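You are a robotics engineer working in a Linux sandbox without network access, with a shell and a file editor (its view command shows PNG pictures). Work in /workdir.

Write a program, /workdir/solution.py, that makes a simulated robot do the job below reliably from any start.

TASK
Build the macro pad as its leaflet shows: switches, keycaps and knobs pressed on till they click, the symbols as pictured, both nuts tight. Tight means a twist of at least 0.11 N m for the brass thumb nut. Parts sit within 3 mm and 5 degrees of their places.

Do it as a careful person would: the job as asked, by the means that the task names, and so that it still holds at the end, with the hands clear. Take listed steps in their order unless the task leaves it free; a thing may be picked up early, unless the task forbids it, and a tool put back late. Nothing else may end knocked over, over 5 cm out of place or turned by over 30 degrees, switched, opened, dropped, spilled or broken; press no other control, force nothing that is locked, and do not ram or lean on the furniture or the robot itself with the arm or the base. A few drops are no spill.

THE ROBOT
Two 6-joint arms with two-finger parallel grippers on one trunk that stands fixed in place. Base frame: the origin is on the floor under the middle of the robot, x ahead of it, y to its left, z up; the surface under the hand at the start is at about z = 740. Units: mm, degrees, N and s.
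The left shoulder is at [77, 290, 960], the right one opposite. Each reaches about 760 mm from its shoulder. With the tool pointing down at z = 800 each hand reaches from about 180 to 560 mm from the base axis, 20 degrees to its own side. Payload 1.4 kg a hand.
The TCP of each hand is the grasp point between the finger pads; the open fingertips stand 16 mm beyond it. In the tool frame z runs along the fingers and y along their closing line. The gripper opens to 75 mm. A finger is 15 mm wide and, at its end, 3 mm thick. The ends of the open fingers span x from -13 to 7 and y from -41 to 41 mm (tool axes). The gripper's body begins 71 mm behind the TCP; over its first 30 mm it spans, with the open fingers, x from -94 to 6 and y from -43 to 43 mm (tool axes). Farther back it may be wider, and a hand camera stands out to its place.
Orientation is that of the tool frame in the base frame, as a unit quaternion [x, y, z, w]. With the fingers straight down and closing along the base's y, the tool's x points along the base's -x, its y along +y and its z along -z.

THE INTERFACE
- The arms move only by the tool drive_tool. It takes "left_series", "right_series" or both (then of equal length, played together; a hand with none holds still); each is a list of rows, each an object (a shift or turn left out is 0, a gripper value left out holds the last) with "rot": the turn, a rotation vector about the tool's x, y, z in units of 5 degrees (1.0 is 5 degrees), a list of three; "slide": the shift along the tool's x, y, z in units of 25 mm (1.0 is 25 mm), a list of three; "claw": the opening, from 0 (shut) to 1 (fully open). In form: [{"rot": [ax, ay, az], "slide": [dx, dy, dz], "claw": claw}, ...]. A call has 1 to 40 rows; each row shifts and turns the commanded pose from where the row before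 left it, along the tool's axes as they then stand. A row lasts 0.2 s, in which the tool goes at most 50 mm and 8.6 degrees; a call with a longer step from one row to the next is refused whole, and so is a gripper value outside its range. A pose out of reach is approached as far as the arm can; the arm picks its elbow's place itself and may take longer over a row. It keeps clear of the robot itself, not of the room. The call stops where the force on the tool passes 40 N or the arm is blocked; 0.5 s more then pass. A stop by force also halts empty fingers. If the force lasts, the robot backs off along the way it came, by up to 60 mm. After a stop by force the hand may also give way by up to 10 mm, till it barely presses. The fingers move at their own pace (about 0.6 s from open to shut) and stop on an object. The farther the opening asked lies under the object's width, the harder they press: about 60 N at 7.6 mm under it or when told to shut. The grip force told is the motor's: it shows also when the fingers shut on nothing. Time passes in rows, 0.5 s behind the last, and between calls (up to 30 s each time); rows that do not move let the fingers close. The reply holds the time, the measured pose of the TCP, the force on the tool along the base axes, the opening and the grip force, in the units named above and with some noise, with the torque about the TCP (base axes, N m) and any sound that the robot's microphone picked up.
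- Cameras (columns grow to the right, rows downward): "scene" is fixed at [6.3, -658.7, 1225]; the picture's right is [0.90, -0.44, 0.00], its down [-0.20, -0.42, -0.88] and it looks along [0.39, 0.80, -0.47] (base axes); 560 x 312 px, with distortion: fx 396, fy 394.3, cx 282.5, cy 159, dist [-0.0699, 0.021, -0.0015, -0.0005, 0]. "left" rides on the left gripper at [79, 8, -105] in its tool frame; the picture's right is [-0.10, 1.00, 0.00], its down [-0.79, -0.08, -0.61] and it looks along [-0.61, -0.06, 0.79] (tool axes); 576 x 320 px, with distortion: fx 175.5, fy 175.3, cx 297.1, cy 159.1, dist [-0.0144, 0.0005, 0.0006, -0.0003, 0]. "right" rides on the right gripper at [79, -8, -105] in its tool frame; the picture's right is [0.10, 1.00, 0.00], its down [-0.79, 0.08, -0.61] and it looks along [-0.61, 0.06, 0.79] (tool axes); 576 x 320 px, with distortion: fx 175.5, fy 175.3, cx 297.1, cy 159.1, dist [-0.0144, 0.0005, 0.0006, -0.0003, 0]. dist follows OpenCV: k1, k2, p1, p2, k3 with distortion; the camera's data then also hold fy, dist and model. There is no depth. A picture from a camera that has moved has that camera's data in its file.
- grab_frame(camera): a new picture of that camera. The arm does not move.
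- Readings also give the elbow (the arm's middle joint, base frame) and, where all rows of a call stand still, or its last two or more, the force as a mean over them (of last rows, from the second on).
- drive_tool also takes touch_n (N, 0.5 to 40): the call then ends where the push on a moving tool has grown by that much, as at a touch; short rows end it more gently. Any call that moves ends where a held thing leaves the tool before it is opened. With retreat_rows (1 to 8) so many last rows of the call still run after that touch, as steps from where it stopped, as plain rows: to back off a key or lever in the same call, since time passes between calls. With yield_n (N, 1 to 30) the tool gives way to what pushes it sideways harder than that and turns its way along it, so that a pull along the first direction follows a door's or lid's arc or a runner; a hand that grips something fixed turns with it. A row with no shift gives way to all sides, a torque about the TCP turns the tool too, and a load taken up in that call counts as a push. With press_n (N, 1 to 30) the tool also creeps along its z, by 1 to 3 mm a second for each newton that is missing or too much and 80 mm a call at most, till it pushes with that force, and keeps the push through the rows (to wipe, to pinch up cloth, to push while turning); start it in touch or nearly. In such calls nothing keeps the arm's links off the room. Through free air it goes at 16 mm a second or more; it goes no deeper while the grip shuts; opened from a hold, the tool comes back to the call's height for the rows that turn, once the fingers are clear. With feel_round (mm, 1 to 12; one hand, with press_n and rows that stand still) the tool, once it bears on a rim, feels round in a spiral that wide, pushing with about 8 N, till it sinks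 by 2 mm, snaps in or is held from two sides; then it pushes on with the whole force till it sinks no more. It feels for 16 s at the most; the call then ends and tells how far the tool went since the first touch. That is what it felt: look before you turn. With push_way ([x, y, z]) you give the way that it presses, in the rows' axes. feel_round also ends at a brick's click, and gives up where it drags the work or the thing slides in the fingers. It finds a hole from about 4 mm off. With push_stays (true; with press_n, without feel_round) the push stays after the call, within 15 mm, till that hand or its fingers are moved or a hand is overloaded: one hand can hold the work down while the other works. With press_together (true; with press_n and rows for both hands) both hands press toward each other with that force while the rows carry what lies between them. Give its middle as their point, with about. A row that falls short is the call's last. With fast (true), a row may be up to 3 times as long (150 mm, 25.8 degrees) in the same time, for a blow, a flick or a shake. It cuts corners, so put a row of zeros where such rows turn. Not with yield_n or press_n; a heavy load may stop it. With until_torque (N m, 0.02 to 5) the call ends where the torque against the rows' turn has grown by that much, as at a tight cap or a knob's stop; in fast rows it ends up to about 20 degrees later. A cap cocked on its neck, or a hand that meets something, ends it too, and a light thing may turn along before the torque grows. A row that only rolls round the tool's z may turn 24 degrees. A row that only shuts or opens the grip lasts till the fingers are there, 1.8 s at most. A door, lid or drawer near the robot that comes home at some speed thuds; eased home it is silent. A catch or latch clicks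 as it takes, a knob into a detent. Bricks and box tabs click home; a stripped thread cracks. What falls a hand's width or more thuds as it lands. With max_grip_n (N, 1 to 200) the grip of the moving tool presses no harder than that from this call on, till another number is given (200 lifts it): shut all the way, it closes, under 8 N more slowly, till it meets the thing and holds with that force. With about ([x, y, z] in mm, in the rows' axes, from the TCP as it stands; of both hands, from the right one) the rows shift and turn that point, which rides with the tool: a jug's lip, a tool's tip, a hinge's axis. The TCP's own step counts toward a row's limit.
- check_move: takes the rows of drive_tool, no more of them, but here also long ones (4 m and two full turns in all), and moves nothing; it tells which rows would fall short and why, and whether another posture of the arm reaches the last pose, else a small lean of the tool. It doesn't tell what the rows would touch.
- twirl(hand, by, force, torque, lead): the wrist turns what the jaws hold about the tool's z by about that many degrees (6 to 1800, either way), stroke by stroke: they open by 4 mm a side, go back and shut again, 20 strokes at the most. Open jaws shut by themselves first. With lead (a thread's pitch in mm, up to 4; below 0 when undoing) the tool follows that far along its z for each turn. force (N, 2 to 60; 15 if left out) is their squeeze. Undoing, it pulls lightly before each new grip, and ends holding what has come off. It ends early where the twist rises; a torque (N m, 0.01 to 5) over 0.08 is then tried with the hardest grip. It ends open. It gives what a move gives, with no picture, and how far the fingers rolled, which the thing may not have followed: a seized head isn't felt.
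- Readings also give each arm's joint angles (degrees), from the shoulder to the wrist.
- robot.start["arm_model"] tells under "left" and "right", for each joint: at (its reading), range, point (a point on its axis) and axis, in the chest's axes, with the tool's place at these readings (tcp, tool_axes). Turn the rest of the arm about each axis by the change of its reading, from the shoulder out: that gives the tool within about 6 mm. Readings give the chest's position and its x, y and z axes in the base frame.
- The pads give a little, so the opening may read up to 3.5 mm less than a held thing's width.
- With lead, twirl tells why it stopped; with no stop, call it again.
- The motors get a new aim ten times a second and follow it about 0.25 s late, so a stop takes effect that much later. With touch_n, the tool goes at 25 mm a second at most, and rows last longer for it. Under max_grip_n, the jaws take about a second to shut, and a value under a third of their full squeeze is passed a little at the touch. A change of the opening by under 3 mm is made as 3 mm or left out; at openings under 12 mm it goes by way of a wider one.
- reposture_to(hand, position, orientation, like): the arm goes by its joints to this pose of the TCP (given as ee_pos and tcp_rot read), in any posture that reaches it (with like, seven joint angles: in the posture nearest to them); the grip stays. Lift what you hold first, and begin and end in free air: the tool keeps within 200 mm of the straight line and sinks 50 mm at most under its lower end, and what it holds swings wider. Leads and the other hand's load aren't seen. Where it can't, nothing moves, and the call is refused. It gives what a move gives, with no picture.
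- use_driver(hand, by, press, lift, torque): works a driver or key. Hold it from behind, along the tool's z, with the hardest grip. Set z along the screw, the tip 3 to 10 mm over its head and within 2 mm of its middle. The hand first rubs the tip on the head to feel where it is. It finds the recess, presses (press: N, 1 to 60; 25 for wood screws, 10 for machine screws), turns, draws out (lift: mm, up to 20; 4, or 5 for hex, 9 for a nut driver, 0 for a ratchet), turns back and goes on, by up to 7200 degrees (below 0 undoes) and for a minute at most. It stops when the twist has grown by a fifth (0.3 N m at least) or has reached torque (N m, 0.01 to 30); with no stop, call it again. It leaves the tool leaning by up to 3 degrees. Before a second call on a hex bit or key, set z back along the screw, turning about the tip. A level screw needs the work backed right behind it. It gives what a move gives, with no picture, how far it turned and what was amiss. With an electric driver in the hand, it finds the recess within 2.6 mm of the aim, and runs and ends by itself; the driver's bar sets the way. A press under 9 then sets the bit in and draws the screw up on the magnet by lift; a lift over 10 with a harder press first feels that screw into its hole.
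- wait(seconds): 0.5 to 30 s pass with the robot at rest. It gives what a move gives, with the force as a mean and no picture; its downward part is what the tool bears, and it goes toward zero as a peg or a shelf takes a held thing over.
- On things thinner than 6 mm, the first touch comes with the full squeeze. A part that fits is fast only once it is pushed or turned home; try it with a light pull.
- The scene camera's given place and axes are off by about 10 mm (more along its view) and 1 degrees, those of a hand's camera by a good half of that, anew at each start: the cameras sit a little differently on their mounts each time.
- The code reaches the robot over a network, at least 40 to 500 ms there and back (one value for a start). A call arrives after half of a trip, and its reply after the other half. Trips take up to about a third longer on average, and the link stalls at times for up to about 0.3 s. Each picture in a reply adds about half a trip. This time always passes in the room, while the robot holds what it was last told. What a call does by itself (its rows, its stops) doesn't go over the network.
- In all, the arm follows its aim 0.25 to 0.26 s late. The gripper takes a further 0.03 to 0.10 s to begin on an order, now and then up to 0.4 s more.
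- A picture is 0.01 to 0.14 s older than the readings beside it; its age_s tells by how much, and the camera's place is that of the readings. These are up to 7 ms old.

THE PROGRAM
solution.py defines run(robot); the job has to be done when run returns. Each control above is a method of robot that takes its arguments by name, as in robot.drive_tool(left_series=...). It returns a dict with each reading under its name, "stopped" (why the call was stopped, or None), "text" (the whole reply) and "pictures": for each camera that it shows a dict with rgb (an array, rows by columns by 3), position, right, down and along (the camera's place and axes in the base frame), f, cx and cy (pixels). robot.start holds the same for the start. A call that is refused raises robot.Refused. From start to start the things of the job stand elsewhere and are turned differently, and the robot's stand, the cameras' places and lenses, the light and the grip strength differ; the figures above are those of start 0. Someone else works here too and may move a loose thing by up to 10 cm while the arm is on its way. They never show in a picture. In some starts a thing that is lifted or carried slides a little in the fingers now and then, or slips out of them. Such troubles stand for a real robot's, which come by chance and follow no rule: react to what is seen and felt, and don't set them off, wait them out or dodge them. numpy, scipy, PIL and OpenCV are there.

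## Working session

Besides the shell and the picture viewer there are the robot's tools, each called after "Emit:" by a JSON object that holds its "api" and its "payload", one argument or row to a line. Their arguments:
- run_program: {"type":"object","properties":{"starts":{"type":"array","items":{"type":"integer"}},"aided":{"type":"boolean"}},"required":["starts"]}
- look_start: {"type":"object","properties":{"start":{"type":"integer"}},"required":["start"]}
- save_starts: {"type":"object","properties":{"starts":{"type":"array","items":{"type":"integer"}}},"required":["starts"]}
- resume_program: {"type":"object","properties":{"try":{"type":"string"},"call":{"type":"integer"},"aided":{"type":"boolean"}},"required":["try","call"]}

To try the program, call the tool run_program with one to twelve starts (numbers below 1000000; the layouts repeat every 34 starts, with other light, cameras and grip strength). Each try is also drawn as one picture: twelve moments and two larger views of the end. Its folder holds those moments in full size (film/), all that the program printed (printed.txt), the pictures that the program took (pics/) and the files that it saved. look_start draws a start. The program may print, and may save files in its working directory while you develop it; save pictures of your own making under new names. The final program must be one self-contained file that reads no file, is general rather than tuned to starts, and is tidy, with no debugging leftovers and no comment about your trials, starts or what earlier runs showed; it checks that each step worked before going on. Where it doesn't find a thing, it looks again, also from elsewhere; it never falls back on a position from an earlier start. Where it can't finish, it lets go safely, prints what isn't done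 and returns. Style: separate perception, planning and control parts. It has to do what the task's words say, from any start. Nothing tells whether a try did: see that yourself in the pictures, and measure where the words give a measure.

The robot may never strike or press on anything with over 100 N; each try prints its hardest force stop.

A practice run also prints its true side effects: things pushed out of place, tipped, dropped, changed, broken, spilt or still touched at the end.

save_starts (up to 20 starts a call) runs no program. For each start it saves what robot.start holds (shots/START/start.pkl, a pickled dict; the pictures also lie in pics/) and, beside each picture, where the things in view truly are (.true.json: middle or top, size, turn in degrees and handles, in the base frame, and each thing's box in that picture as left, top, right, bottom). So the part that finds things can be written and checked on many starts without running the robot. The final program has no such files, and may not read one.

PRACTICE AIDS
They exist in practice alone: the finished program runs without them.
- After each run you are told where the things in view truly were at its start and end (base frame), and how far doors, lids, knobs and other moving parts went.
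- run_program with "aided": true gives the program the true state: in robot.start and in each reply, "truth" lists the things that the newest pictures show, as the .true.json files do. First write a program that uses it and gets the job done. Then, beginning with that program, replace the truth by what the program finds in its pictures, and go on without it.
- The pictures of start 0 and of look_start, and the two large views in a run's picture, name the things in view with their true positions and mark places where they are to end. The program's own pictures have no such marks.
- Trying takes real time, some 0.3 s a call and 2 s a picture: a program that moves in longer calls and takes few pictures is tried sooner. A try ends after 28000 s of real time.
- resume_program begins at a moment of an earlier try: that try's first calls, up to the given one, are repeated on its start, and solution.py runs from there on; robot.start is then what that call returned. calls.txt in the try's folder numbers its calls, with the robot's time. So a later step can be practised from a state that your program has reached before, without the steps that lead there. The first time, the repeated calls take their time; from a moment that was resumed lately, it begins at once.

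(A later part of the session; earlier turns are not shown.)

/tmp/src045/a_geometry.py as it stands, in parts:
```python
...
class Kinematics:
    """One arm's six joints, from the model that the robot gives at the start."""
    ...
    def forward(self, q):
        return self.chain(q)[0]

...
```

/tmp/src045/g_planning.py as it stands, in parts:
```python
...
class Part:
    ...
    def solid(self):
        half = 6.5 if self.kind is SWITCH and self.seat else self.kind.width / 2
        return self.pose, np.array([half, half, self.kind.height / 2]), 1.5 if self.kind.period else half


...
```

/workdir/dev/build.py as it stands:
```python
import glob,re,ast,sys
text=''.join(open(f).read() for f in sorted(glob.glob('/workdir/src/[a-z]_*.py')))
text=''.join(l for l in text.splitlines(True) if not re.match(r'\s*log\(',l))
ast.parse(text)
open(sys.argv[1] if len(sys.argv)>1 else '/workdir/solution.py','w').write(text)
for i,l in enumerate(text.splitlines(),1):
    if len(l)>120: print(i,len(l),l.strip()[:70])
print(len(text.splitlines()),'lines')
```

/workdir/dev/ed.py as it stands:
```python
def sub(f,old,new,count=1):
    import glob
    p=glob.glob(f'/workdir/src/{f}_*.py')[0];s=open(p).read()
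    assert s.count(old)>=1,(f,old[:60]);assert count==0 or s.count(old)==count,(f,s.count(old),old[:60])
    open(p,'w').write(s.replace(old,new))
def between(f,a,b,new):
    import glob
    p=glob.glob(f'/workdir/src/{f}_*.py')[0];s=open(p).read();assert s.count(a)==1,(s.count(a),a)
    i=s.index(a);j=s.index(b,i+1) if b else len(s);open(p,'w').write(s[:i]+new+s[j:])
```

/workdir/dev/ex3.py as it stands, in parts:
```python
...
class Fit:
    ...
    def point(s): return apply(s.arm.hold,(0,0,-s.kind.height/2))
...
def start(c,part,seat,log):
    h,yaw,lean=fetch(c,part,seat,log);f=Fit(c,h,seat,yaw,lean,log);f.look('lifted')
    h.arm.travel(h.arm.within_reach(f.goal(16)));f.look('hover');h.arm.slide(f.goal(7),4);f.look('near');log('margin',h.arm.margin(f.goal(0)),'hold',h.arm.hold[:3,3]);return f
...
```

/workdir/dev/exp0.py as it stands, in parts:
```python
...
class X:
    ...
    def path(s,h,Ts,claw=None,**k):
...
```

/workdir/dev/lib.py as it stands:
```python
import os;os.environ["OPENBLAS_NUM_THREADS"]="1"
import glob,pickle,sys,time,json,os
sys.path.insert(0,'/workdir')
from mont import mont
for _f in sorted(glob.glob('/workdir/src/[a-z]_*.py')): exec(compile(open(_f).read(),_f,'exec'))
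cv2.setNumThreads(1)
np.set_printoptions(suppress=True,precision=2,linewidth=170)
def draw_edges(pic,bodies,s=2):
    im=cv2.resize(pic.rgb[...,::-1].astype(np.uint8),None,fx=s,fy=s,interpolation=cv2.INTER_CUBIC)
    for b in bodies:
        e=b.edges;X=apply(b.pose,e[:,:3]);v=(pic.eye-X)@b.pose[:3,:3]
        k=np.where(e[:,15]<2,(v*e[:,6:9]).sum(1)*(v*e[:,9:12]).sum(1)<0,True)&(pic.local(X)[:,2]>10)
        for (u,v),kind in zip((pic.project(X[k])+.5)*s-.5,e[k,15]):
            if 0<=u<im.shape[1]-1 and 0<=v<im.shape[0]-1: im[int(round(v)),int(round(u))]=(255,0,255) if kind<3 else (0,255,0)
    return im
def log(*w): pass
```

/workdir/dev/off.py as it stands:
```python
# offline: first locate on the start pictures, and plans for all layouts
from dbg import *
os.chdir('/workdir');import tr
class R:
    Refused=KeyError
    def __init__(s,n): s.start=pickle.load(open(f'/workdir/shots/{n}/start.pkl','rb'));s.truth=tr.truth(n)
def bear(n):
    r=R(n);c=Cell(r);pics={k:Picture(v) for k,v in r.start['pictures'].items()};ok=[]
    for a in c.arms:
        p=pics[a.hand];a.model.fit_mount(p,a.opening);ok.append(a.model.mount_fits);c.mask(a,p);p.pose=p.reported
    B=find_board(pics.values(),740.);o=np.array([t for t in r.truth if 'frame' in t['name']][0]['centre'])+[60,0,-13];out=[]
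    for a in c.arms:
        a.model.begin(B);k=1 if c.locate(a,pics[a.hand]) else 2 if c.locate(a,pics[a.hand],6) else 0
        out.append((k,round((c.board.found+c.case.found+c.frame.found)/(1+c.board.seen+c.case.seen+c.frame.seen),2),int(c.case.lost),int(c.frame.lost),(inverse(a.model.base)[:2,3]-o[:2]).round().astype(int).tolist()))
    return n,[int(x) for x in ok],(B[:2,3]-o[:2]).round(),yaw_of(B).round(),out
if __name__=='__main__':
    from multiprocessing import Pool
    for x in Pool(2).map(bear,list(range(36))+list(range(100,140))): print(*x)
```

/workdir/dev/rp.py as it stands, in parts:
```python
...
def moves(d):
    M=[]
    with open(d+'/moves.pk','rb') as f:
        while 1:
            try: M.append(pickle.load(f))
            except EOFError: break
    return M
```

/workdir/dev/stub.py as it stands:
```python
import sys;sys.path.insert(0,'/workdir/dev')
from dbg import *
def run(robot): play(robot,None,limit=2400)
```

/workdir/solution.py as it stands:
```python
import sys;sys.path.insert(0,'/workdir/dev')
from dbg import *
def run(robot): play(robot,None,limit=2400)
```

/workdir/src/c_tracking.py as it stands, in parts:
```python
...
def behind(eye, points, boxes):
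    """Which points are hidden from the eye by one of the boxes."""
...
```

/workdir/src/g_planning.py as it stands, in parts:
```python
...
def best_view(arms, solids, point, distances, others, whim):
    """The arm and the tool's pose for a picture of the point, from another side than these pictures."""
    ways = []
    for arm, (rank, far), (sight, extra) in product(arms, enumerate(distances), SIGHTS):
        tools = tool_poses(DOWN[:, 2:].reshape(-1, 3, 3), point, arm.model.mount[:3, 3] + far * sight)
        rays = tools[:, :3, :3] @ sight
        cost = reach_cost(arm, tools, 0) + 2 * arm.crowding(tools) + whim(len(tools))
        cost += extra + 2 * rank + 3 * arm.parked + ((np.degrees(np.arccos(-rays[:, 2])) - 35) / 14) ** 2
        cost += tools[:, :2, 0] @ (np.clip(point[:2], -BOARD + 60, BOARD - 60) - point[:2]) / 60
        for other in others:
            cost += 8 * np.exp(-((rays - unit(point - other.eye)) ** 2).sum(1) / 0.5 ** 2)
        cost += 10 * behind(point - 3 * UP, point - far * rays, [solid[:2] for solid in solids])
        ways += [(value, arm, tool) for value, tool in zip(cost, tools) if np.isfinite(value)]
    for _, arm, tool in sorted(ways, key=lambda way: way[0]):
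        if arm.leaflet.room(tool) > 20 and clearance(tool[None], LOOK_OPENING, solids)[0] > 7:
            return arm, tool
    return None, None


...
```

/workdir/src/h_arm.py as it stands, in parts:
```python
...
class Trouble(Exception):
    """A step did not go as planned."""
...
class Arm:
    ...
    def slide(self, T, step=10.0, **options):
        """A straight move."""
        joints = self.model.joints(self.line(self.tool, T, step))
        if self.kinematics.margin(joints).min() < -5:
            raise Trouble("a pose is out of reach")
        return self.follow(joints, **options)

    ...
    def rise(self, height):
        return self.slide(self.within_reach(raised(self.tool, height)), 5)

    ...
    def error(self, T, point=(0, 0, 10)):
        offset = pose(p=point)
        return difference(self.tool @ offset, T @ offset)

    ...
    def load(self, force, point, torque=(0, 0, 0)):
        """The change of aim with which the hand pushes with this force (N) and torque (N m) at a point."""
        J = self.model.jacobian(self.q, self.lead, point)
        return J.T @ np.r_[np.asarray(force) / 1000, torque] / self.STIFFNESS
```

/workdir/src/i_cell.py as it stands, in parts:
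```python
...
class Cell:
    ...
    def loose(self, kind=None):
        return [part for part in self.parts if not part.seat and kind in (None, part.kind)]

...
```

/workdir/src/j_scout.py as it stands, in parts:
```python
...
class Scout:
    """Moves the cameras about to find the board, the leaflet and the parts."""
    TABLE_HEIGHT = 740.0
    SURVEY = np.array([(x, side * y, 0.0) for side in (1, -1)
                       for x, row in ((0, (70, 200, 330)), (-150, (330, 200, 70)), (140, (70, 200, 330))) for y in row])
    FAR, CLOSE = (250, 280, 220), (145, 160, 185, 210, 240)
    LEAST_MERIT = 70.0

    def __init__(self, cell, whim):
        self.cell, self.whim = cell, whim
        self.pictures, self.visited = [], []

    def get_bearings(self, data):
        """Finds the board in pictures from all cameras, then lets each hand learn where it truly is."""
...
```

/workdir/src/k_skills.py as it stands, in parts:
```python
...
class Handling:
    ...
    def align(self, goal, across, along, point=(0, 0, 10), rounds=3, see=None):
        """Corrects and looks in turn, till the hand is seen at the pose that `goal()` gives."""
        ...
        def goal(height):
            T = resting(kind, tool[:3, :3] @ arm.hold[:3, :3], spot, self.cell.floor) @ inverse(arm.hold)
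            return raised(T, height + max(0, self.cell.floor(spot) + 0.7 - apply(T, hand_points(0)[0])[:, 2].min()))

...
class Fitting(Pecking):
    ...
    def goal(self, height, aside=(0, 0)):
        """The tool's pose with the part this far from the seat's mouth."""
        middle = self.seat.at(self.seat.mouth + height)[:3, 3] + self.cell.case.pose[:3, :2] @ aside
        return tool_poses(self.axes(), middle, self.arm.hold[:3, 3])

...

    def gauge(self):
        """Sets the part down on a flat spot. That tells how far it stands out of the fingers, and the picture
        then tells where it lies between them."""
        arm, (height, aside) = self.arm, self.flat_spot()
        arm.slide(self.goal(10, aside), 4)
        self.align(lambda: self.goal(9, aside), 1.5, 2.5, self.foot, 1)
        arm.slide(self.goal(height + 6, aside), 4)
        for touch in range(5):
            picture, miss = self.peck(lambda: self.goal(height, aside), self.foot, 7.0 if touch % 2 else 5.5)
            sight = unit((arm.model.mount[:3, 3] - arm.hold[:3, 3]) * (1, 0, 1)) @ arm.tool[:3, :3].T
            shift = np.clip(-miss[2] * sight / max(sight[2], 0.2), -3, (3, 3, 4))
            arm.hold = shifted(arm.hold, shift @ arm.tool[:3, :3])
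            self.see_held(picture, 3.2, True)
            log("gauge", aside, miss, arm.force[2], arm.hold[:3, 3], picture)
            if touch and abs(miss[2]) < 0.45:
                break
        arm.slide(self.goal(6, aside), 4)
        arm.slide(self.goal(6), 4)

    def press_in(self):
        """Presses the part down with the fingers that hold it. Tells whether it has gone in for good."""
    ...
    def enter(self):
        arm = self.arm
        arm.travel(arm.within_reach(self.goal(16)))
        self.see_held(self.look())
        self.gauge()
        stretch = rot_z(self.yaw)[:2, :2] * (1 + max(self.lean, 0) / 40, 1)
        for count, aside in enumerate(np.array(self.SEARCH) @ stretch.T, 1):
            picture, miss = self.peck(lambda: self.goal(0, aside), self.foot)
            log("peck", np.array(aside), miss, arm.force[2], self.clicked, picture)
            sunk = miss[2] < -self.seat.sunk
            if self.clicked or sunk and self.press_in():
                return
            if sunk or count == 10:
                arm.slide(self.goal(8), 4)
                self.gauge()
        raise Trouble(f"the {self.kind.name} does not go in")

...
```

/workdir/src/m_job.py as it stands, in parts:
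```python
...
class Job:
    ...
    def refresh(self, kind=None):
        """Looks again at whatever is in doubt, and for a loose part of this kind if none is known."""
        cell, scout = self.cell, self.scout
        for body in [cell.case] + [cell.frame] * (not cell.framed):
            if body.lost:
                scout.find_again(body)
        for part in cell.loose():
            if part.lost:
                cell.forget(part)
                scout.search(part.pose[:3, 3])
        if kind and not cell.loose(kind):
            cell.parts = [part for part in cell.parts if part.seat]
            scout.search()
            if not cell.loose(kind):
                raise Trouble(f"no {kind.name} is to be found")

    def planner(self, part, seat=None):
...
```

View /workdir/v/a.png

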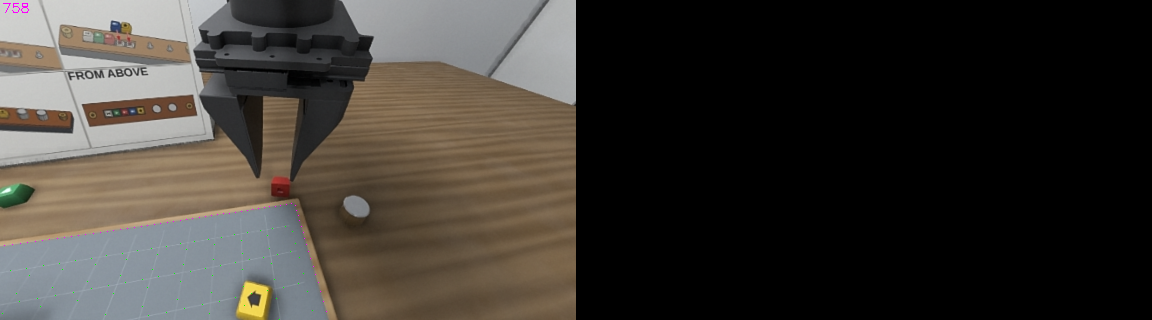

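```bash
cd /workdir/dev; export OMP_NUM_THREADS=1 OPENBLAS_NUM_THREADS=1; grep -v "stops so far" ../runs/045_start110/log.txt | awk '$1>=760 && $1<=790' | cut -c1-200; cat > /tmp/a.py <<'E'
import sys;sys.path.insert(0,'/workdir/dev')
from rp import *
m=[m for m in moves('/workdir/runs/045_start110') if m['n']==760][0]
st=pickle.load(open('/workdir/shots/110/start.pkl','rb'));K=Kinematics(st,'right')
for a in m['aims']: print(np.degrees(a).round(1),K.forward(a)[:3,3].round())
print('q0',K.forward(m['q0'])[:3,3],'q',np.degrees(m['q']),K.forward(m['q'])[:3,3],m['z'])
# depth of the close views: planned against reached
for S in (2,9,12,13,14,16,17,110):
    st=pickle.load(open(f'/workdir/shots/{S}/start.pkl','rb'));Ks={h:Kinematics(st,h) for h in HANDS};D=[]
    for m in moves(f'/workdir/runs/045_start{S}'):
        if m['by']=='follow' and len(m['aims'])>=8 and m['z']<60 and not m['stopped']:
            K=Ks[m['hand']];A=m['aims'][-1];up=K.forward(m['aims'][-4])[2,3]-K.forward(A)[2,3]
            if up>15: D.append(K.forward(m['q'])[2,3]-K.forward(A)[2,3])
    print(S,len(D),np.percentile(D,[0,10,50,90,100]))
E
python /tmp/a.py; grep -h "passed its limit" ../runs/04*/log.txt | grep TROUBLE | cut -c1-120
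```

```text
760 TROUBLE the right arm was stopped: stopped in row 16 (right hand): the force on the tool passed its limit at 40 N (the readings are from after the stop); the commanded pose is now the measured one
[-3.4 67.2 35.8 71.8 92.3 -3.6] [ 552. -339.  823.]
[-2.9 67.9 34.5 72.6 91.4 -9.7] [ 553. -336.  823.]
[ -2.4  68.5  33.2  73.4  90.4 -15.7] [ 555. -334.  823.]
[ -1.9  69.2  31.9  74.2  89.4 -21.8] [ 557. -331.  823.]
[ -1.4  69.8  30.6  75.   88.4 -27.9] [ 559. -328.  823.]
[ -0.9  70.5  29.3  75.9  87.4 -34. ] [ 562. -325.  822.]
[ -0.9  70.5  29.3  75.9  87.4 -34. ] [ 562. -325.  822.]
[ -0.9  72.3  28.1  74.5  87.4 -34. ] [ 568. -325.  811.]
[ -0.9  70.7  32.2  71.6  87.4 -34. ] [ 567. -325.  808.]
[ -0.9  70.7  34.6  69.2  87.4 -34. ] [ 568. -325.  797.]
[ -0.9  72.3  36.5  67.   87.4 -34. ] [ 564. -325.  775.]
[ -0.9  72.9  38.   65.   87.4 -33.9] [ 563. -325.  763.]
q0 [ 551.78 -347.79  810.19] q [ -1.06  70.8   40.19  65.28  87.78 -33.51] [ 558.09 -327.01  772.21] 19.90569991093075
2 101 [-2.09  3.19  6.12 10.1  14.26]
9 84 [ 2.08  3.83  6.57  9.51 10.73]
12 70 [-0.62  2.58  4.98  9.31 13.84]
13 92 [ 1.19  3.43  6.03  9.54 11.19]
14 66 [ 2.63  3.46  7.99 10.51 12.85]
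16 129 [-4.39  3.63  7.23  9.62 12.48]
17 87 [ 0.75  2.44  5.23  8.91 11.15]
110 138 [ 2.73  4.02  7.5   9.77 12.85]
760 TROUBLE the right arm was stopped: stopped in row 16 (right hand): the force on the tool passed its limit at 40 N (t
```

```bash
cd /workdir/dev; export OMP_NUM_THREADS=1 OPENBLAS_NUM_THREADS=1; cat > e6.py <<'E'
from ed import *
sub('g','''        cost += 10 * behind(point - 3 * UP, point - far * rays, [solid[:2] for solid in solids])
''','''        cost += 10 * behind(point - 3 * UP, point - far * rays, [solid[:2] for solid in solids])
        cost[(tools[:, 2] @ (FINGER_FRONT, 0, FINGER_TIP, 1)) < point[2] + 17.5] = np.inf
''')
sub('j','(145, 160, 185, 210, 240)','(153, 168, 188, 212, 240)')
sub('k','''    def gauge(self):
''','''    def hop(self, aside=(0, 0)):
        """Goes over the things on the case to just above the seat, or above a place beside it."""
        arm = self.arm
        if (rise := arm.error(self.goal(16, aside), self.foot)[2]) > 6:
            arm.rise(rise)
        arm.slide(self.goal(16, aside), 4)
        arm.slide(self.goal(9, aside), 4)

    def gauge(self):
''')
sub('k','''        arm.slide(self.goal(10, aside), 4)
        self.align(lambda: self.goal(9, aside), 1.5, 2.5, self.foot, 1)
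''','''        self.hop(aside)
        self.align(lambda: self.goal(9, aside), 1.5, 2.5, self.foot, 1)
''')
sub('k','''        arm.slide(self.goal(6, aside), 4)
        arm.slide(self.goal(6), 4)
''','''        self.hop()
''')
sub('k','''            sunk = miss[2] < -self.seat.sunk
            if self.clicked or sunk and self.press_in():
                return
            if sunk or count == 10:
                arm.slide(self.goal(8), 4)
                self.gauge()
''','''            sunk, astray = miss[2] < -self.seat.sunk, np.linalg.norm(miss[:2]) > 6
            if self.clicked or sunk and not astray and self.press_in():
                return
            if astray and (sunk or count % 3 == 0):
                self.trim, self.pecks = np.zeros(6), 0
                self.hop()
            elif sunk or count == 10:
                self.gauge()
''')
E
python e6.py; grep -h " peck " ../runs/04[125]_*/log.txt | python -c "
import sys,re,numpy as np
D=[]
for l in sys.stdin:
    m=re.findall(r'\[([^\]]*)\]',l);v=[float(x) for x in m[1].split()]
    if len(v)==3: D.append(v)
D=np.array(D);r=np.linalg.norm(D[:,:2],axis=1);k=D[:,2]<-1
print(len(D),np.percentile(r,[50,90,97,99]),np.sort(r[k])[-25:].round(1))"; grep -h -A3 " peck " ../runs/04[125]_*/log.txt | grep " gauge" | wc -l
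```

```text
1020 [1.20207973 2.5        3.4762577  7.10896108] [ 1.8  1.8  1.9  1.9  1.9  1.9  2.   2.   2.   2.   2.1  2.1  2.1  2.2
  2.4  2.4  2.4  2.5  2.5  2.9  3.8  9.2 18.5 21.4 22.7]
18
```

```bash
cd /workdir/dev; export OMP_NUM_THREADS=1 OPENBLAS_NUM_THREADS=1; cat > e7.py <<'E'
from ed import *
sub('m','''            if not cell.loose(kind):
                raise Trouble(f"no''','''            if not cell.loose(kind):
                self.failures += 3
                raise Trouble(f"no''')
E
python e7.py; cat dry.py | head -40; timeout 400 python dry.py 20 2>&1 | tail -22 | cut -c1-160; python build.py /tmp/sol.py; cp stub.py ../solution.py
```

```text
from off import *
def dry(n):
    r=R(n);j=Job(r);c=j.cell;o=np.array([t for t in r.truth if 'frame' in t['name']][0]['centre'])+[60,0,-13];out=[];t0=time.process_time()
    for a in c.arms: a.model.begin(pose(p=o))
    c.leaflet.stand((220,0),0)
    for t in r.truth:
        k=[k for k in KINDS if k.name in t['name']]
        if k:
            p=np.array(t['centre'])-o;Rm=rot_z(t['yaw'])@rot_x(t['tilt']);T=resting(k[0],Rm,p);T[2,3]=max(T[2,3],p[2]);c.parts.append(Part([(500,k[0],T)]))
    def move(part,grip,tool):
        T=tool@grip.hold;rest=min(part.kind.rests,key=lambda r:abs(r-tilt_of(T))-6*(r==0));Rm=T[:3,:3]
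        if tilt_of(T)%180>.1: Rm=turn(unit(np.cross(UP,Rm[:,2])),np.radians(rest-tilt_of(T)))@Rm
        out.append(f'm{tilt_of(part.pose):.0f}>{tilt_of(T):.0f}');part.pose=resting(part.kind,Rm,T[:3,3])
    j.move=move;j.free_hands=lambda:None;j.scout.search=lambda *a:None
    Handling.take=lambda s,p,g:setattr(s.arm,'held',p);Cell.use=lambda s,a:None
    def fit(s):
        m=s.arm.margin(Fitting.goal(s,0)) if 0 else 0
        s.part.seat=s.seat;s.part.fast=s.kind is not NUT;s.arm.held=None;c.update_case()
    Fitting.fit=fit
    def drag(s,y,target,yaw,lean):
        stud,pivot=apply(c.case.pose,[(0,y,0),(0,-y,0)]);along=unit(target-pivot)*np.sign(y);c.case.pose=pose(np.c_[np.cross(along,UP),along,UP],target-y*along);out.append(f'd{lean:.0f}')
    Dragging.drag=drag
    def on(s): c.framed=True;c.update_case()
    Framing.put_on=on;Tightening.tighten=lambda s:None;j.scout.height_in=lambda seat:seat.mouth-1
    def lg(tag,*w):
        if tag=='plan fit': out.append(f'{w[0].kind.name[0]}{w[2]:.0f}')
        if tag=='TROUBLE': out.append('!'+str(w[0])[:9].replace(' ',''));j.failures+=4
        if tag=='plan frame': out.append(f'F{w[0]:.0f}')
        if tag=='plan stroke': out.append(f'S{w[1]:.0f}/{w[2]-w[3]:.0f}')
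    lib.log=lg;lib.print=lambda *a:None
    for name,step in j.steps()[2:]:
        if not j.persist(step): out.append('XX'+name.replace(' ','')[:7])
    return f'{n} x{o[0]+55:.0f} {len(c.parts)} '+' '.join(out)+f' t{time.process_time()-t0:.0f}'
if __name__=='__main__':
    from multiprocessing import Pool
    for x in Pool(2).imap(dry,list(map(int,sys.argv[1:]))): print(x,flush=True)
20 x430 14 s0 s0 s0 s9 m105>105 m105>32 s0 F0 n0 S0/185 n1 S0/180 r4 m110>100 m100>30 g1 m0>0 w1 y1 b2 k0 k0 t27
2994 lines
```

Emit:
{"api": "run_program", "payload": {
  "starts": [18,20,21,23,25,26,27,28,30,31,32,33],
  "aided": true
}}

```text
start 18: the program ran to its end; ended at 2844 s after 1274 calls; force stops 0; side effects: none; picture: runs/047_start18/film.png
truly, at the start (base frame, mm): wooden top frame middle [465.0, -20.0, 765.0], turned -90.0 degrees; key switch middle [460.0, 303.0, 748.0], turned 58.0 degrees; key switch middle [527.0, 158.0, 760.0], turned -26.0 degrees; key switch middle [438.0, 236.0, 760.0], turned -95.0 degrees; key switch middle [380.0, 224.0, 748.0], turned 81.0 degrees; key switch middle [384.0, 81.0, 748.0], turned -32.0 degrees; brass thumb nut middle [514.0, 329.0, 747.0], turned -37.0 degrees; brass thumb nut middle [416.0, 148.0, 759.0], turned 155.0 degrees; white keycap middle [680.0, -55.0, 746.0], turned 49.0 degrees; green keycap middle [421.0, -212.0, 758.0], turned 61.0 degrees; red keycap middle [701.0, -306.0, 746.0], turned -43.0 degrees; blue keycap middle [609.0, -301.0, 758.0], turned 112.0 degrees; yellow keycap middle [537.0, -349.0, 746.0], turned -178.0 degrees; encoder knob middle [380.0, -85.0, 748.0], turned -65.0 degrees; encoder knob middle [384.0, -333.0, 748.0], turned 83.0 degrees
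truly, at the end (base frame, mm): wooden top frame middle [540.0, -22.0, 775.0], turned -88.0 degrees; key switch middle [538.0, 60.0, 774.0], turned 2.0 degrees; key switch middle [538.0, 41.0, 774.0], turned 2.0 degrees; brass thumb nut middle [544.0, -140.0, 785.0], turned 70.0 degrees; brass thumb nut middle [537.0, 95.0, 785.0], turned 172.0 degrees; white keycap middle [680.0, -55.0, 746.0], turned 49.0 degrees; green keycap middle [538.0, 41.0, 785.0], turned -89.0 degrees; red keycap middle [539.0, 21.0, 785.0], turned -88.0 degrees; blue keycap middle [539.0, 2.0, 785.0], turned -88.0 degrees; yellow keycap middle [540.0, -17.0, 785.0], turned -88.0 degrees; encoder knob middle [541.0, -56.0, 787.0], turned -4.0 degrees; encoder knob middle [542.0, -96.0, 787.0], turned 139.0 degrees
trying again: a part cannot be gripped where it lies
trying again: a part cannot be gripped where it lies
trying again: a part cannot be gripped where it lies
trying again: a part cannot be gripped where it lies
trying again: a part cannot be gripped where it lies
trying again: a part cannot be gripped where it lies
trying again: a part cannot be gripped where it lies
trying again: a part cannot be gripped where it lies
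trying again: a part cannot be gripped where it lies
trying again: a part cannot be gripped where it lies
trying again: a part cannot be gripped where it lies
trying again: a part cannot be gripped where it lies
failed ['the white keycap'] left 0 calls 1274

start 20: the program ran to its end; ended at 2891 s after 1266 calls; force stops 0; side effects: none; picture: runs/047_start20/film.png
truly, at the start (base frame, mm): wooden top frame middle [315.0, 30.0, 765.0], turned -90.0 degrees; key switch middle [273.0, 253.0, 760.0], turned -69.0 degrees; key switch middle [222.0, 68.0, 747.0], turned -57.0 degrees; key switch middle [528.0, 281.0, 748.0], turned -46.0 degrees; key switch middle [232.0, 224.0, 748.0], turned -88.0 degrees; key switch middle [525.0, 221.0, 748.0], turned 105.0 degrees; brass thumb nut middle [484.0, 7.0, 759.0], turned -14.0 degrees; brass thumb nut middle [436.0, 369.0, 747.0], turned 179.0 degrees; white keycap middle [540.0, 101.0, 746.0], turned 142.0 degrees; green keycap middle [519.0, 105.0, 749.0], turned 62.0 degrees; red keycap middle [528.0, -241.0, 746.0], turned -39.0 degrees; blue keycap middle [417.0, -243.0, 758.0], turned -73.0 degrees; yellow keycap middle [513.0, -325.0, 746.0], turned 163.0 degrees; encoder knob middle [368.0, -159.0, 760.0], turned 28.0 degrees; encoder knob middle [450.0, -298.0, 748.0], turned 26.0 degrees; macro pad board middle [375.0, 30.0, 751.0], turned -90.0 degrees
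truly, at the end (base frame, mm): wooden top frame middle [433.0, 30.0, 775.0], turned -89.0 degrees; key switch middle [433.0, 35.0, 774.0], turned 0.0 degrees; key switch middle [433.0, 54.0, 774.0], turned -90.0 degrees; key switch middle [433.0, 111.0, 774.0], turned 90.0 degrees; brass thumb nut middle [435.0, -89.0, 785.0], turned 161.0 degrees; brass thumb nut middle [432.0, 147.0, 785.0], turned -80.0 degrees; white keycap middle [433.0, 111.0, 785.0], turned -90.0 degrees; green keycap middle [433.0, 92.0, 785.0], turned -89.0 degrees; red keycap middle [433.0, 73.0, 785.0], turned -89.0 degrees; blue keycap middle [433.0, 54.0, 785.0], turned -89.0 degrees; yellow keycap middle [433.0, 35.0, 785.0], turned -89.0 degrees; encoder knob middle [434.0, -5.0, 787.0], turned 44.0 degrees; encoder knob middle [434.0, -45.0, 787.0], turned 71.0 degrees
trying again: the case is not where it was
trying again: the case is not where it was
trying again: the green keycap is not where it was
failed [] left 0 calls 1266

start 21: the program ran to its end; ended at 2801 s after 1588 calls; force stops 0; side effects: none; picture: runs/047_start21/film.png
truly, at the start (base frame, mm): wooden top frame middle [415.0, 80.0, 765.0], turned -90.0 degrees; key switch middle [622.0, 280.0, 748.0], turned -167.0 degrees; key switch middle [475.0, 219.0, 760.0], turned 176.0 degrees; key switch middle [448.0, 351.0, 760.0], turned 38.0 degrees; key switch middle [487.0, 441.0, 748.0], turned 38.0 degrees; key switch middle [443.0, 251.0, 760.0], turned -47.0 degrees; brass thumb nut middle [621.0, 143.0, 747.0], turned 110.0 degrees; brass thumb nut middle [539.0, 425.0, 747.0], turned 112.0 degrees; white keycap middle [619.0, 19.0, 746.0], turned 173.0 degrees; green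 keycap middle [651.0, 83.0, 746.0], turned 125.0 degrees; red keycap middle [569.0, -256.0, 746.0], turned 178.0 degrees; blue keycap middle [305.0, -196.0, 746.0], turned -166.0 degrees; yellow keycap middle [514.0, -219.0, 758.0], turned -113.0 degrees; encoder knob middle [315.0, 154.0, 748.0], turned -79.0 degrees; encoder knob middle [429.0, -141.0, 760.0], turned -77.0 degrees; macro pad board middle [475.0, 80.0, 751.0], turned -90.0 degrees
truly, at the end (base frame, mm): wooden top frame middle [491.0, 82.0, 775.0], turned -93.0 degrees; key switch middle [495.0, 164.0, 774.0], turned 176.0 degrees; key switch middle [493.0, 126.0, 774.0], turned -3.0 degrees; key switch middle [494.0, 145.0, 774.0], turned -93.0 degrees; brass thumb nut middle [484.0, -36.0, 785.0], turned 39.0 degrees; brass thumb nut middle [497.0, 200.0, 785.0], turned 63.0 degrees; white keycap middle [495.0, 164.0, 785.0], turned -93.0 degrees; green keycap middle [494.0, 145.0, 785.0], turned -94.0 degrees; red keycap middle [493.0, 126.0, 785.0], turned -94.0 degrees; blue keycap middle [492.0, 107.0, 785.0], turned -93.0 degrees; yellow keycap middle [491.0, 88.0, 785.0], turned -92.0 degrees; encoder knob middle [489.0, 48.0, 787.0], turned -66.0 degrees; encoder knob middle [487.0, 8.0, 787.0], turned -6.0 degrees
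trying again: a pose is out of reach
trying again: the fingers do not get round the white keycap
trying again: the white keycap does not lie well in the fingers
trying again: the white keycap is not where it was
failed [] left 0 calls 1588

start 23: the program ran to its end; ended at 2655 s after 1412 calls; force stops 0; side effects: none; picture: runs/047_start23/film.png
truly, at the start (base frame, mm): wooden top frame middle [365.0, 30.0, 765.0], turned -90.0 degrees; key switch middle [542.0, 353.0, 748.0], turned -63.0 degrees; key switch middle [564.0, -51.0, 748.0], turned -97.0 degrees; key switch middle [387.0, 188.0, 760.0], turned 110.0 degrees; key switch middle [284.0, 266.0, 748.0], turned 148.0 degrees; key switch middle [485.0, 216.0, 760.0], turned -26.0 degrees; brass thumb nut middle [312.0, 161.0, 759.0], turned -71.0 degrees; brass thumb nut middle [421.0, 198.0, 759.0], turned 169.0 degrees; white keycap middle [268.0, -63.0, 746.0], turned 45.0 degrees; green keycap middle [390.0, -155.0, 758.0], turned -153.0 degrees; red keycap middle [399.0, -205.0, 758.0], turned 143.0 degrees; blue keycap middle [577.0, -244.0, 746.0], turned 166.0 degrees; yellow keycap middle [531.0, -195.0, 758.0], turned -94.0 degrees; encoder knob middle [540.0, -107.0, 760.0], turned 136.0 degrees; encoder knob middle [472.0, -291.0, 748.0], turned -108.0 degrees; macro pad board middle [425.0, 30.0, 751.0], turned -90.0 degrees
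truly, at the end (base frame, mm): wooden top frame middle [467.0, 30.0, 775.0], turned -92.0 degrees; key switch middle [468.0, 37.0, 774.0], turned 88.0 degrees; key switch middle [468.0, 56.0, 774.0], turned -2.0 degrees; brass thumb nut middle [463.0, -87.0, 785.0], turned -159.0 degrees; brass thumb nut middle [471.0, 149.0, 785.0], turned 139.0 degrees; white keycap middle [470.0, 113.0, 785.0], turned -91.0 degrees; green keycap middle [470.0, 94.0, 785.0], turned -91.0 degrees; red keycap middle [469.0, 75.0, 785.0], turned -92.0 degrees; blue keycap middle [468.0, 56.0, 785.0], turned -92.0 degrees; yellow keycap middle [468.0, 37.0, 785.0], turned -89.0 degrees; encoder knob middle [465.0, -43.0, 787.0], turned 135.0 degrees; encoder knob middle [466.0, -3.0, 787.0], turned -34.0 degrees
trying again: the fingers do not get round the switch
trying again: something has slipped out of the fingers
trying again: the fingers do not get round the blue keycap
trying again: the fingers do not get round the blue keycap
failed [] left 0 calls 1412

start 25: the program ran to its end; ended at 2340 s after 1327 calls; force stops 0; side effects: none; picture: runs/047_start25/film.png
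truly, at the start (base frame, mm): wooden top frame middle [415.0, 30.0, 765.0], turned -90.0 degrees; key switch middle [381.0, 275.0, 760.0], turned -159.0 degrees; key switch middle [615.0, 82.0, 747.0], turned -41.0 degrees; key switch middle [340.0, 158.0, 747.0], turned -92.0 degrees; key switch middle [606.0, -22.0, 748.0], turned -80.0 degrees; key switch middle [429.0, 367.0, 748.0], turned -34.0 degrees; brass thumb nut middle [639.0, 69.0, 747.0], turned 49.0 degrees; brass thumb nut middle [588.0, 184.0, 759.0], turned -101.0 degrees; white keycap middle [310.0, -103.0, 746.0], turned 112.0 degrees; green keycap middle [313.0, -56.0, 746.0], turned 153.0 degrees; red keycap middle [403.0, -261.0, 758.0], turned -92.0 degrees; blue keycap middle [539.0, -202.0, 758.0], turned 29.0 degrees; yellow keycap middle [340.0, -194.0, 746.0], turned -46.0 degrees; encoder knob middle [315.0, 40.0, 748.0], turned -56.0 degrees; encoder knob middle [494.0, -281.0, 748.0], turned -17.0 degrees; macro pad board middle [475.0, 30.0, 751.0], turned -90.0 degrees
truly, at the end (base frame, mm): wooden top frame middle [497.0, 31.0, 775.0], turned -92.0 degrees; brass thumb nut middle [493.0, -87.0, 785.0], turned -13.0 degrees; green keycap middle [500.0, 94.0, 785.0], turned -92.0 degrees; red keycap middle [499.0, 75.0, 785.0], turned -91.0 degrees; blue keycap middle [498.0, 56.0, 785.0], turned -92.0 degrees; yellow keycap middle [497.0, 37.0, 785.0], turned -93.0 degrees; encoder knob middle [496.0, -3.0, 787.0], turned 1.0 degrees; encoder knob middle [494.0, -43.0, 787.0], turned 11.0 degrees
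trying again: something has slipped out of the fingers
failed [] left 0 calls 1327

start 26: the program ran to its end; ended at 2644 s after 1408 calls; force stops 0; side effects: none; picture: runs/047_start26/film.png
truly, at the start (base frame, mm): wooden top frame middle [365.0, -70.0, 765.0], turned -90.0 degrees; key switch middle [530.0, 135.0, 760.0], turned -179.0 degrees; key switch middle [437.0, 256.0, 748.0], turned 173.0 degrees; key switch middle [576.0, 220.0, 748.0], turned 89.0 degrees; key switch middle [374.0, 270.0, 748.0], turned -165.0 degrees; key switch middle [281.0, 5.0, 747.0], turned -85.0 degrees; brass thumb nut middle [291.0, -82.0, 748.0], turned 93.0 degrees; brass thumb nut middle [276.0, 160.0, 747.0], turned 87.0 degrees; white keycap middle [552.0, -89.0, 754.0], turned -56.0 degrees; green keycap middle [266.0, -223.0, 746.0], turned -13.0 degrees; red keycap middle [283.0, -401.0, 746.0], turned 95.0 degrees; blue keycap middle [417.0, -388.0, 749.0], turned 107.0 degrees; yellow keycap middle [357.0, -285.0, 758.0], turned -158.0 degrees; encoder knob middle [281.0, 39.0, 748.0], turned 43.0 degrees; encoder knob middle [448.0, -317.0, 760.0], turned 22.0 degrees; macro pad board middle [425.0, -70.0, 751.0], turned -90.0 degrees
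truly, at the end (base frame, mm): wooden top frame middle [452.0, -69.0, 775.0], turned -91.0 degrees; key switch middle [453.0, -24.0, 774.0], turned 179.0 degrees; key switch middle [453.0, -5.0, 774.0], turned 89.0 degrees; key switch middle [452.0, -43.0, 774.0], turned 89.0 degrees; key switch middle [453.0, 14.0, 774.0], turned -180.0 degrees; key switch middle [452.0, -62.0, 774.0], turned 179.0 degrees; brass thumb nut middle [450.0, -186.0, 785.0], turned -49.0 degrees; brass thumb nut middle [454.0, 50.0, 785.0], turned 27.0 degrees; white keycap middle [453.0, 14.0, 785.0], turned -88.0 degrees; green keycap middle [453.0, -5.0, 785.0], turned -91.0 degrees; red keycap middle [453.0, -24.0, 785.0], turned -91.0 degrees; blue keycap middle [452.0, -43.0, 785.0], turned -91.0 degrees; yellow keycap middle [452.0, -62.0, 785.0], turned -91.0 degrees; encoder knob middle [451.0, -102.0, 787.0], turned -108.0 degrees; encoder knob middle [451.0, -142.0, 787.0], turned 49.0 degrees
trying again: the white keycap is not where it was
trying again: the white keycap does not lie well in the fingers
failed [] left 0 calls 1408

start 27: the program ran to its end; ended at 2450 s after 1463 calls; force stops 0; side effects: none; picture: runs/047_start27/film.png
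truly, at the start (base frame, mm): wooden top frame middle [415.0, 80.0, 765.0], turned -90.0 degrees; key switch middle [368.0, 298.0, 760.0], turned 0.0 degrees; key switch middle [380.0, 336.0, 760.0], turned -91.0 degrees; key switch middle [592.0, 300.0, 760.0], turned 178.0 degrees; key switch middle [638.0, 68.0, 748.0], turned 127.0 degrees; key switch middle [631.0, 139.0, 748.0], turned -117.0 degrees; brass thumb nut middle [376.0, 255.0, 759.0], turned -173.0 degrees; brass thumb nut middle [586.0, 376.0, 759.0], turned -77.0 degrees; white keycap middle [311.0, -61.0, 746.0], turned 3.0 degrees; green keycap middle [314.0, 98.0, 746.0], turned 113.0 degrees; red keycap middle [630.0, -247.0, 746.0], turned 64.0 degrees; blue keycap middle [633.0, -141.0, 746.0], turned 135.0 degrees; yellow keycap middle [370.0, -212.0, 758.0], turned -14.0 degrees; encoder knob middle [617.0, -56.0, 751.0], turned 97.0 degrees; encoder knob middle [465.0, -137.0, 760.0], turned 34.0 degrees; macro pad board middle [475.0, 80.0, 751.0], turned -90.0 degrees
truly, at the end (base frame, mm): wooden top frame middle [495.0, 81.0, 775.0], turned -92.0 degrees; key switch middle [498.0, 164.0, 774.0], turned -1.0 degrees; brass thumb nut middle [498.0, 200.0, 785.0], turned 155.0 degrees; brass thumb nut middle [492.0, -36.0, 785.0], turned -161.0 degrees; white keycap middle [498.0, 164.0, 785.0], turned -92.0 degrees; green keycap middle [497.0, 145.0, 785.0], turned -92.0 degrees; red keycap middle [497.0, 126.0, 785.0], turned -92.0 degrees; blue keycap middle [496.0, 107.0, 785.0], turned -91.0 degrees; yellow keycap middle [496.0, 88.0, 785.0], turned -93.0 degrees; encoder knob middle [493.0, 8.0, 787.0], turned 155.0 degrees; encoder knob middle [494.0, 48.0, 787.0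], turned 151.0 degrees
trying again: the fingers do not get round the knob
failed [] left 0 calls 1463

start 28: the program ran to its end; ended at 2502 s after 1173 calls; force stops 0; side effects: none; picture: runs/047_start28/film.png
truly, at the start (base frame, mm): wooden top frame middle [415.0, 130.0, 765.0], turned -90.0 degrees; key switch middle [478.0, 56.0, 760.0], turned -99.0 degrees; key switch middle [589.0, 47.0, 760.0], turned -155.0 degrees; key switch middle [644.0, 90.0, 748.0], turned -109.0 degrees; key switch middle [381.0, 322.0, 760.0], turned -116.0 degrees; key switch middle [396.0, 396.0, 760.0], turned 165.0 degrees; brass thumb nut middle [311.0, 195.0, 747.0], turned 106.0 degrees; brass thumb nut middle [319.0, 277.0, 747.0], turned 135.0 degrees; white keycap middle [508.0, -29.0, 758.0], turned 36.0 degrees; green keycap middle [317.0, 90.0, 746.0], turned -31.0 degrees; red keycap middle [597.0, -204.0, 746.0], turned 51.0 degrees; blue keycap middle [366.0, -124.0, 758.0], turned 121.0 degrees; yellow keycap middle [321.0, -198.0, 746.0], turned -168.0 degrees; encoder knob middle [591.0, -2.0, 760.0], turned 71.0 degrees; encoder knob middle [490.0, -145.0, 760.0], turned -58.0 degrees; macro pad board middle [475.0, 130.0, 751.0], turned -90.0 degrees
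truly, at the end (base frame, mm): wooden top frame middle [491.0, 131.0, 775.0], turned -94.0 degrees; key switch middle [492.0, 136.0, 774.0], turned 176.0 degrees; brass thumb nut middle [500.0, 248.0, 785.0], turned 104.0 degrees; brass thumb nut middle [482.0, 13.0, 785.0], turned 143.0 degrees; white keycap middle [498.0, 212.0, 785.0], turned -94.0 degrees; green keycap middle [496.0, 193.0, 785.0], turned -94.0 degrees; red keycap middle [495.0, 174.0, 785.0], turned -94.0 degrees; blue keycap middle [493.0, 155.0, 785.0], turned -95.0 degrees; yellow keycap middle [492.0, 136.0, 785.0], turned -94.0 degrees; encoder knob middle [489.0, 97.0, 787.0], turned 67.0 degrees; encoder knob middle [486.0, 57.0, 787.0], turned 57.0 degrees; macro pad board middle [475.0, 130.0, 751.0], turned -90.0 degrees; macro pad case middle [491.0, 131.0, 770.0], turned -94.0 degrees
failed [] left 0 calls 1173

start 30: the program ran to its end; ended at 2153 s after 1137 calls; force stops 0; side effects: none; picture: runs/047_start30/film.png
truly, at the start (base frame, mm): wooden top frame middle [315.0, -20.0, 765.0], turned -90.0 degrees; key switch middle [370.0, 273.0, 760.0], turned -159.0 degrees; key switch middle [531.0, -106.0, 748.0], turned 36.0 degrees; key switch middle [403.0, 243.0, 760.0], turned -149.0 degrees; key switch middle [229.0, 19.0, 747.0], turned 70.0 degrees; key switch middle [518.0, 316.0, 748.0], turned 107.0 degrees; brass thumb nut middle [513.0, 12.0, 747.0], turned 127.0 degrees; brass thumb nut middle [236.0, 233.0, 747.0], turned -164.0 degrees; white keycap middle [546.0, -162.0, 746.0], turned 171.0 degrees; green keycap middle [236.0, -30.0, 749.0], turned 109.0 degrees; red keycap middle [404.0, -232.0, 758.0], turned 140.0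 degrees; blue keycap middle [260.0, -232.0, 758.0], turned -46.0 degrees; yellow keycap middle [369.0, -255.0, 758.0], turned 180.0 degrees; encoder knob middle [372.0, -105.0, 760.0], turned 33.0 degrees; encoder knob middle [484.0, -312.0, 760.0], turned 172.0 degrees; macro pad board middle [375.0, -20.0, 751.0], turned -90.0 degrees
truly, at the end (base frame, mm): wooden top frame middle [432.0, -19.0, 775.0], turned -90.0 degrees; key switch middle [433.0, 62.0, 774.0], turned 179.0 degrees; key switch middle [433.0, 5.0, 774.0], turned 89.0 degrees; key switch middle [433.0, 43.0, 774.0], turned 180.0 degrees; key switch middle [433.0, -14.0, 774.0], turned -179.0 degrees; brass thumb nut middle [433.0, 98.0, 785.0], turned 20.0 degrees; brass thumb nut middle [432.0, -138.0, 785.0], turned -1.0 degrees; white keycap middle [433.0, 62.0, 785.0], turned -90.0 degrees; green keycap middle [433.0, 43.0, 785.0], turned -91.0 degrees; red keycap middle [433.0, 24.0, 785.0], turned -90.0 degrees; blue keycap middle [433.0, 5.0, 785.0], turned -90.0 degrees; yellow keycap middle [433.0, -14.0, 785.0], turned -89.0 degrees; encoder knob middle [432.0, -54.0, 787.0], turned -12.0 degrees; encoder knob middle [432.0, -94.0, 787.0], turned -143.0 degrees
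failed [] left 0 calls 1137

start 31: the program ran to its end; ended at 2154 s after 1165 calls; force stops 0; side effects: none; picture: runs/047_start31/film.png
truly, at the start (base frame, mm): wooden top frame middle [315.0, 30.0, 765.0], turned -90.0 degrees; key switch middle [397.0, 351.0, 748.0], turned -9.0 degrees; key switch middle [500.0, 346.0, 748.0], turned -167.0 degrees; key switch middle [377.0, 384.0, 748.0], turned 140.0 degrees; key switch middle [427.0, 220.0, 760.0], turned 37.0 degrees; key switch middle [485.0, 397.0, 748.0], turned -98.0 degrees; brass thumb nut middle [516.0, 36.0, 747.0], turned -38.0 degrees; brass thumb nut middle [244.0, 312.0, 747.0], turned -48.0 degrees; white keycap middle [576.0, 62.0, 746.0], turned -138.0 degrees; green keycap middle [543.0, -64.0, 746.0], turned 51.0 degrees; red keycap middle [292.0, -315.0, 746.0], turned -177.0 degrees; blue keycap middle [352.0, -189.0, 758.0], turned -172.0 degrees; yellow keycap middle [521.0, -310.0, 746.0], turned 31.0 degrees; encoder knob middle [506.0, 84.0, 748.0], turned 13.0 degrees; encoder knob middle [449.0, -289.0, 751.0], turned 3.0 degrees; macro pad board middle [375.0, 30.0, 751.0], turned -90.0 degrees
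truly, at the end (base frame, mm): wooden top frame middle [433.0, 31.0, 775.0], turned -89.0 degrees; key switch middle [433.0, 93.0, 774.0], turned -89.0 degrees; key switch middle [433.0, 36.0, 774.0], turned -179.0 degrees; key switch middle [433.0, 74.0, 774.0], turned 91.0 degrees; key switch middle [432.0, 112.0, 774.0], turned 1.0 degrees; key switch middle [433.0, 55.0, 774.0], turned -179.0 degrees; brass thumb nut middle [434.0, -88.0, 785.0], turned -18.0 degrees; white keycap middle [432.0, 112.0, 785.0], turned -89.0 degrees; green keycap middle [433.0, 93.0, 785.0], turned -87.0 degrees; red keycap middle [433.0, 74.0, 785.0], turned -89.0 degrees; blue keycap middle [433.0, 55.0, 785.0], turned -89.0 degrees; yellow keycap middle [433.0, 36.0, 785.0], turned -90.0 degrees; encoder knob middle [433.0, -4.0, 787.0], turned -121.0 degrees; encoder knob middle [434.0, -44.0, 787.0], turned 107.0 degrees
failed [] left 0 calls 1165

start 32: the program ran to its end; ended at 2295 s after 1127 calls; force stops 0; side effects: none; picture: runs/047_start32/film.png
truly, at the start (base frame, mm): wooden top frame middle [315.0, -20.0, 765.0], turned -90.0 degrees; key switch middle [472.0, 289.0, 748.0], turned -178.0 degrees; key switch middle [339.0, 318.0, 748.0], turned 90.0 degrees; key switch middle [489.0, 81.0, 760.0], turned 5.0 degrees; key switch middle [281.0, 173.0, 760.0], turned 88.0 degrees; key switch middle [229.0, 124.0, 748.0], turned -63.0 degrees; brass thumb nut middle [320.0, 249.0, 759.0], turned 149.0 degrees; brass thumb nut middle [525.0, -41.0, 747.0], turned -173.0 degrees; white keycap middle [241.0, -110.0, 746.0], turned -169.0 degrees; green keycap middle [541.0, -115.0, 746.0], turned 6.0 degrees; red keycap middle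 [531.0, -334.0, 746.0], turned -121.0 degrees; blue keycap middle [258.0, -266.0, 758.0], turned 35.0 degrees; yellow keycap middle [423.0, -291.0, 758.0], turned 79.0 degrees; encoder knob middle [260.0, -191.0, 760.0], turned -45.0 degrees; encoder knob middle [264.0, -339.0, 748.0], turned 128.0 degrees; macro pad board middle [375.0, -20.0, 751.0], turned -90.0 degrees
truly, at the end (base frame, mm): wooden top frame middle [435.0, -21.0, 775.0], turned -91.0 degrees; key switch middle [437.0, 62.0, 774.0], turned 89.0 degrees; key switch middle [436.0, -14.0, 774.0], turned 179.0 degrees; brass thumb nut middle [437.0, 98.0, 785.0], turned 116.0 degrees; brass thumb nut middle [434.0, -138.0, 785.0], turned -119.0 degrees; white keycap middle [437.0, 62.0, 785.0], turned -92.0 degrees; green keycap middle [437.0, 43.0, 785.0], turned -91.0 degrees; red keycap middle [436.0, 24.0, 785.0], turned -91.0 degrees; blue keycap middle [436.0, 5.0, 785.0], turned -91.0 degrees; yellow keycap middle [436.0, -14.0, 785.0], turned -91.0 degrees; encoder knob middle [435.0, -94.0, 787.0], turned -31.0 degrees; encoder knob middle [435.0, -54.0, 787.0], turned 156.0 degrees
failed [] left 0 calls 1127

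start 33: the program ran to its end; ended at 2335 s after 1207 calls; force stops 0; side effects: none; picture: runs/047_start33/film.png
truly, at the start (base frame, mm): wooden top frame middle [365.0, -20.0, 765.0], turned -90.0 degrees; key switch middle [531.0, 338.0, 748.0], turned 141.0 degrees; key switch middle [261.0, -72.0, 747.0], turned 34.0 degrees; key switch middle [579.0, 146.0, 748.0], turned 114.0 degrees; key switch middle [343.0, 290.0, 748.0], turned -3.0 degrees; key switch middle [568.0, 50.0, 748.0], turned 147.0 degrees; brass thumb nut middle [290.0, 152.0, 747.0], turned -94.0 degrees; brass thumb nut middle [569.0, 187.0, 747.0], turned 159.0 degrees; white keycap middle [361.0, -210.0, 758.0], turned -128.0 degrees; green keycap middle [532.0, -226.0, 758.0], turned -155.0 degrees; red keycap middle [526.0, -347.0, 746.0], turned -99.0 degrees; blue keycap middle [282.0, -234.0, 746.0], turned -49.0 degrees; yellow keycap middle [639.0, -386.0, 746.0], turned 19.0 degrees; encoder knob middle [472.0, -230.0, 760.0], turned 101.0 degrees; encoder knob middle [332.0, -252.0, 760.0], turned 102.0 degrees; macro pad board middle [425.0, -20.0, 751.0], turned -90.0 degrees
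truly, at the end (base frame, mm): wooden top frame middle [460.0, -21.0, 775.0], turned -91.0 degrees; key switch middle [462.0, 62.0, 774.0], turned 89.0 degrees; key switch middle [460.0, -14.0, 774.0], turned 178.0 degrees; key switch middle [462.0, 43.0, 774.0], turned 90.0 degrees; key switch middle [461.0, 5.0, 774.0], turned 179.0 degrees; key switch middle [461.0, 24.0, 774.0], turned 88.0 degrees; brass thumb nut middle [458.0, -138.0, 785.0], turned -2.0 degrees; brass thumb nut middle [463.0, 98.0, 785.0], turned 112.0 degrees; white keycap middle [462.0, 62.0, 785.0], turned -90.0 degrees; green keycap middle [462.0, 43.0, 785.0], turned -90.0 degrees; red keycap middle [461.0, 24.0, 785.0], turned -91.0 degrees; blue keycap middle [461.0, 5.0, 785.0], turned -90.0 degrees; yellow keycap middle [460.0, -14.0, 785.0], turned -91.0 degrees; encoder knob middle [459.0, -94.0, 787.0], turned 135.0 degrees; encoder knob middle [460.0, -54.0, 787.0], turned 131.0 degrees
failed [] left 0 calls 1207
```

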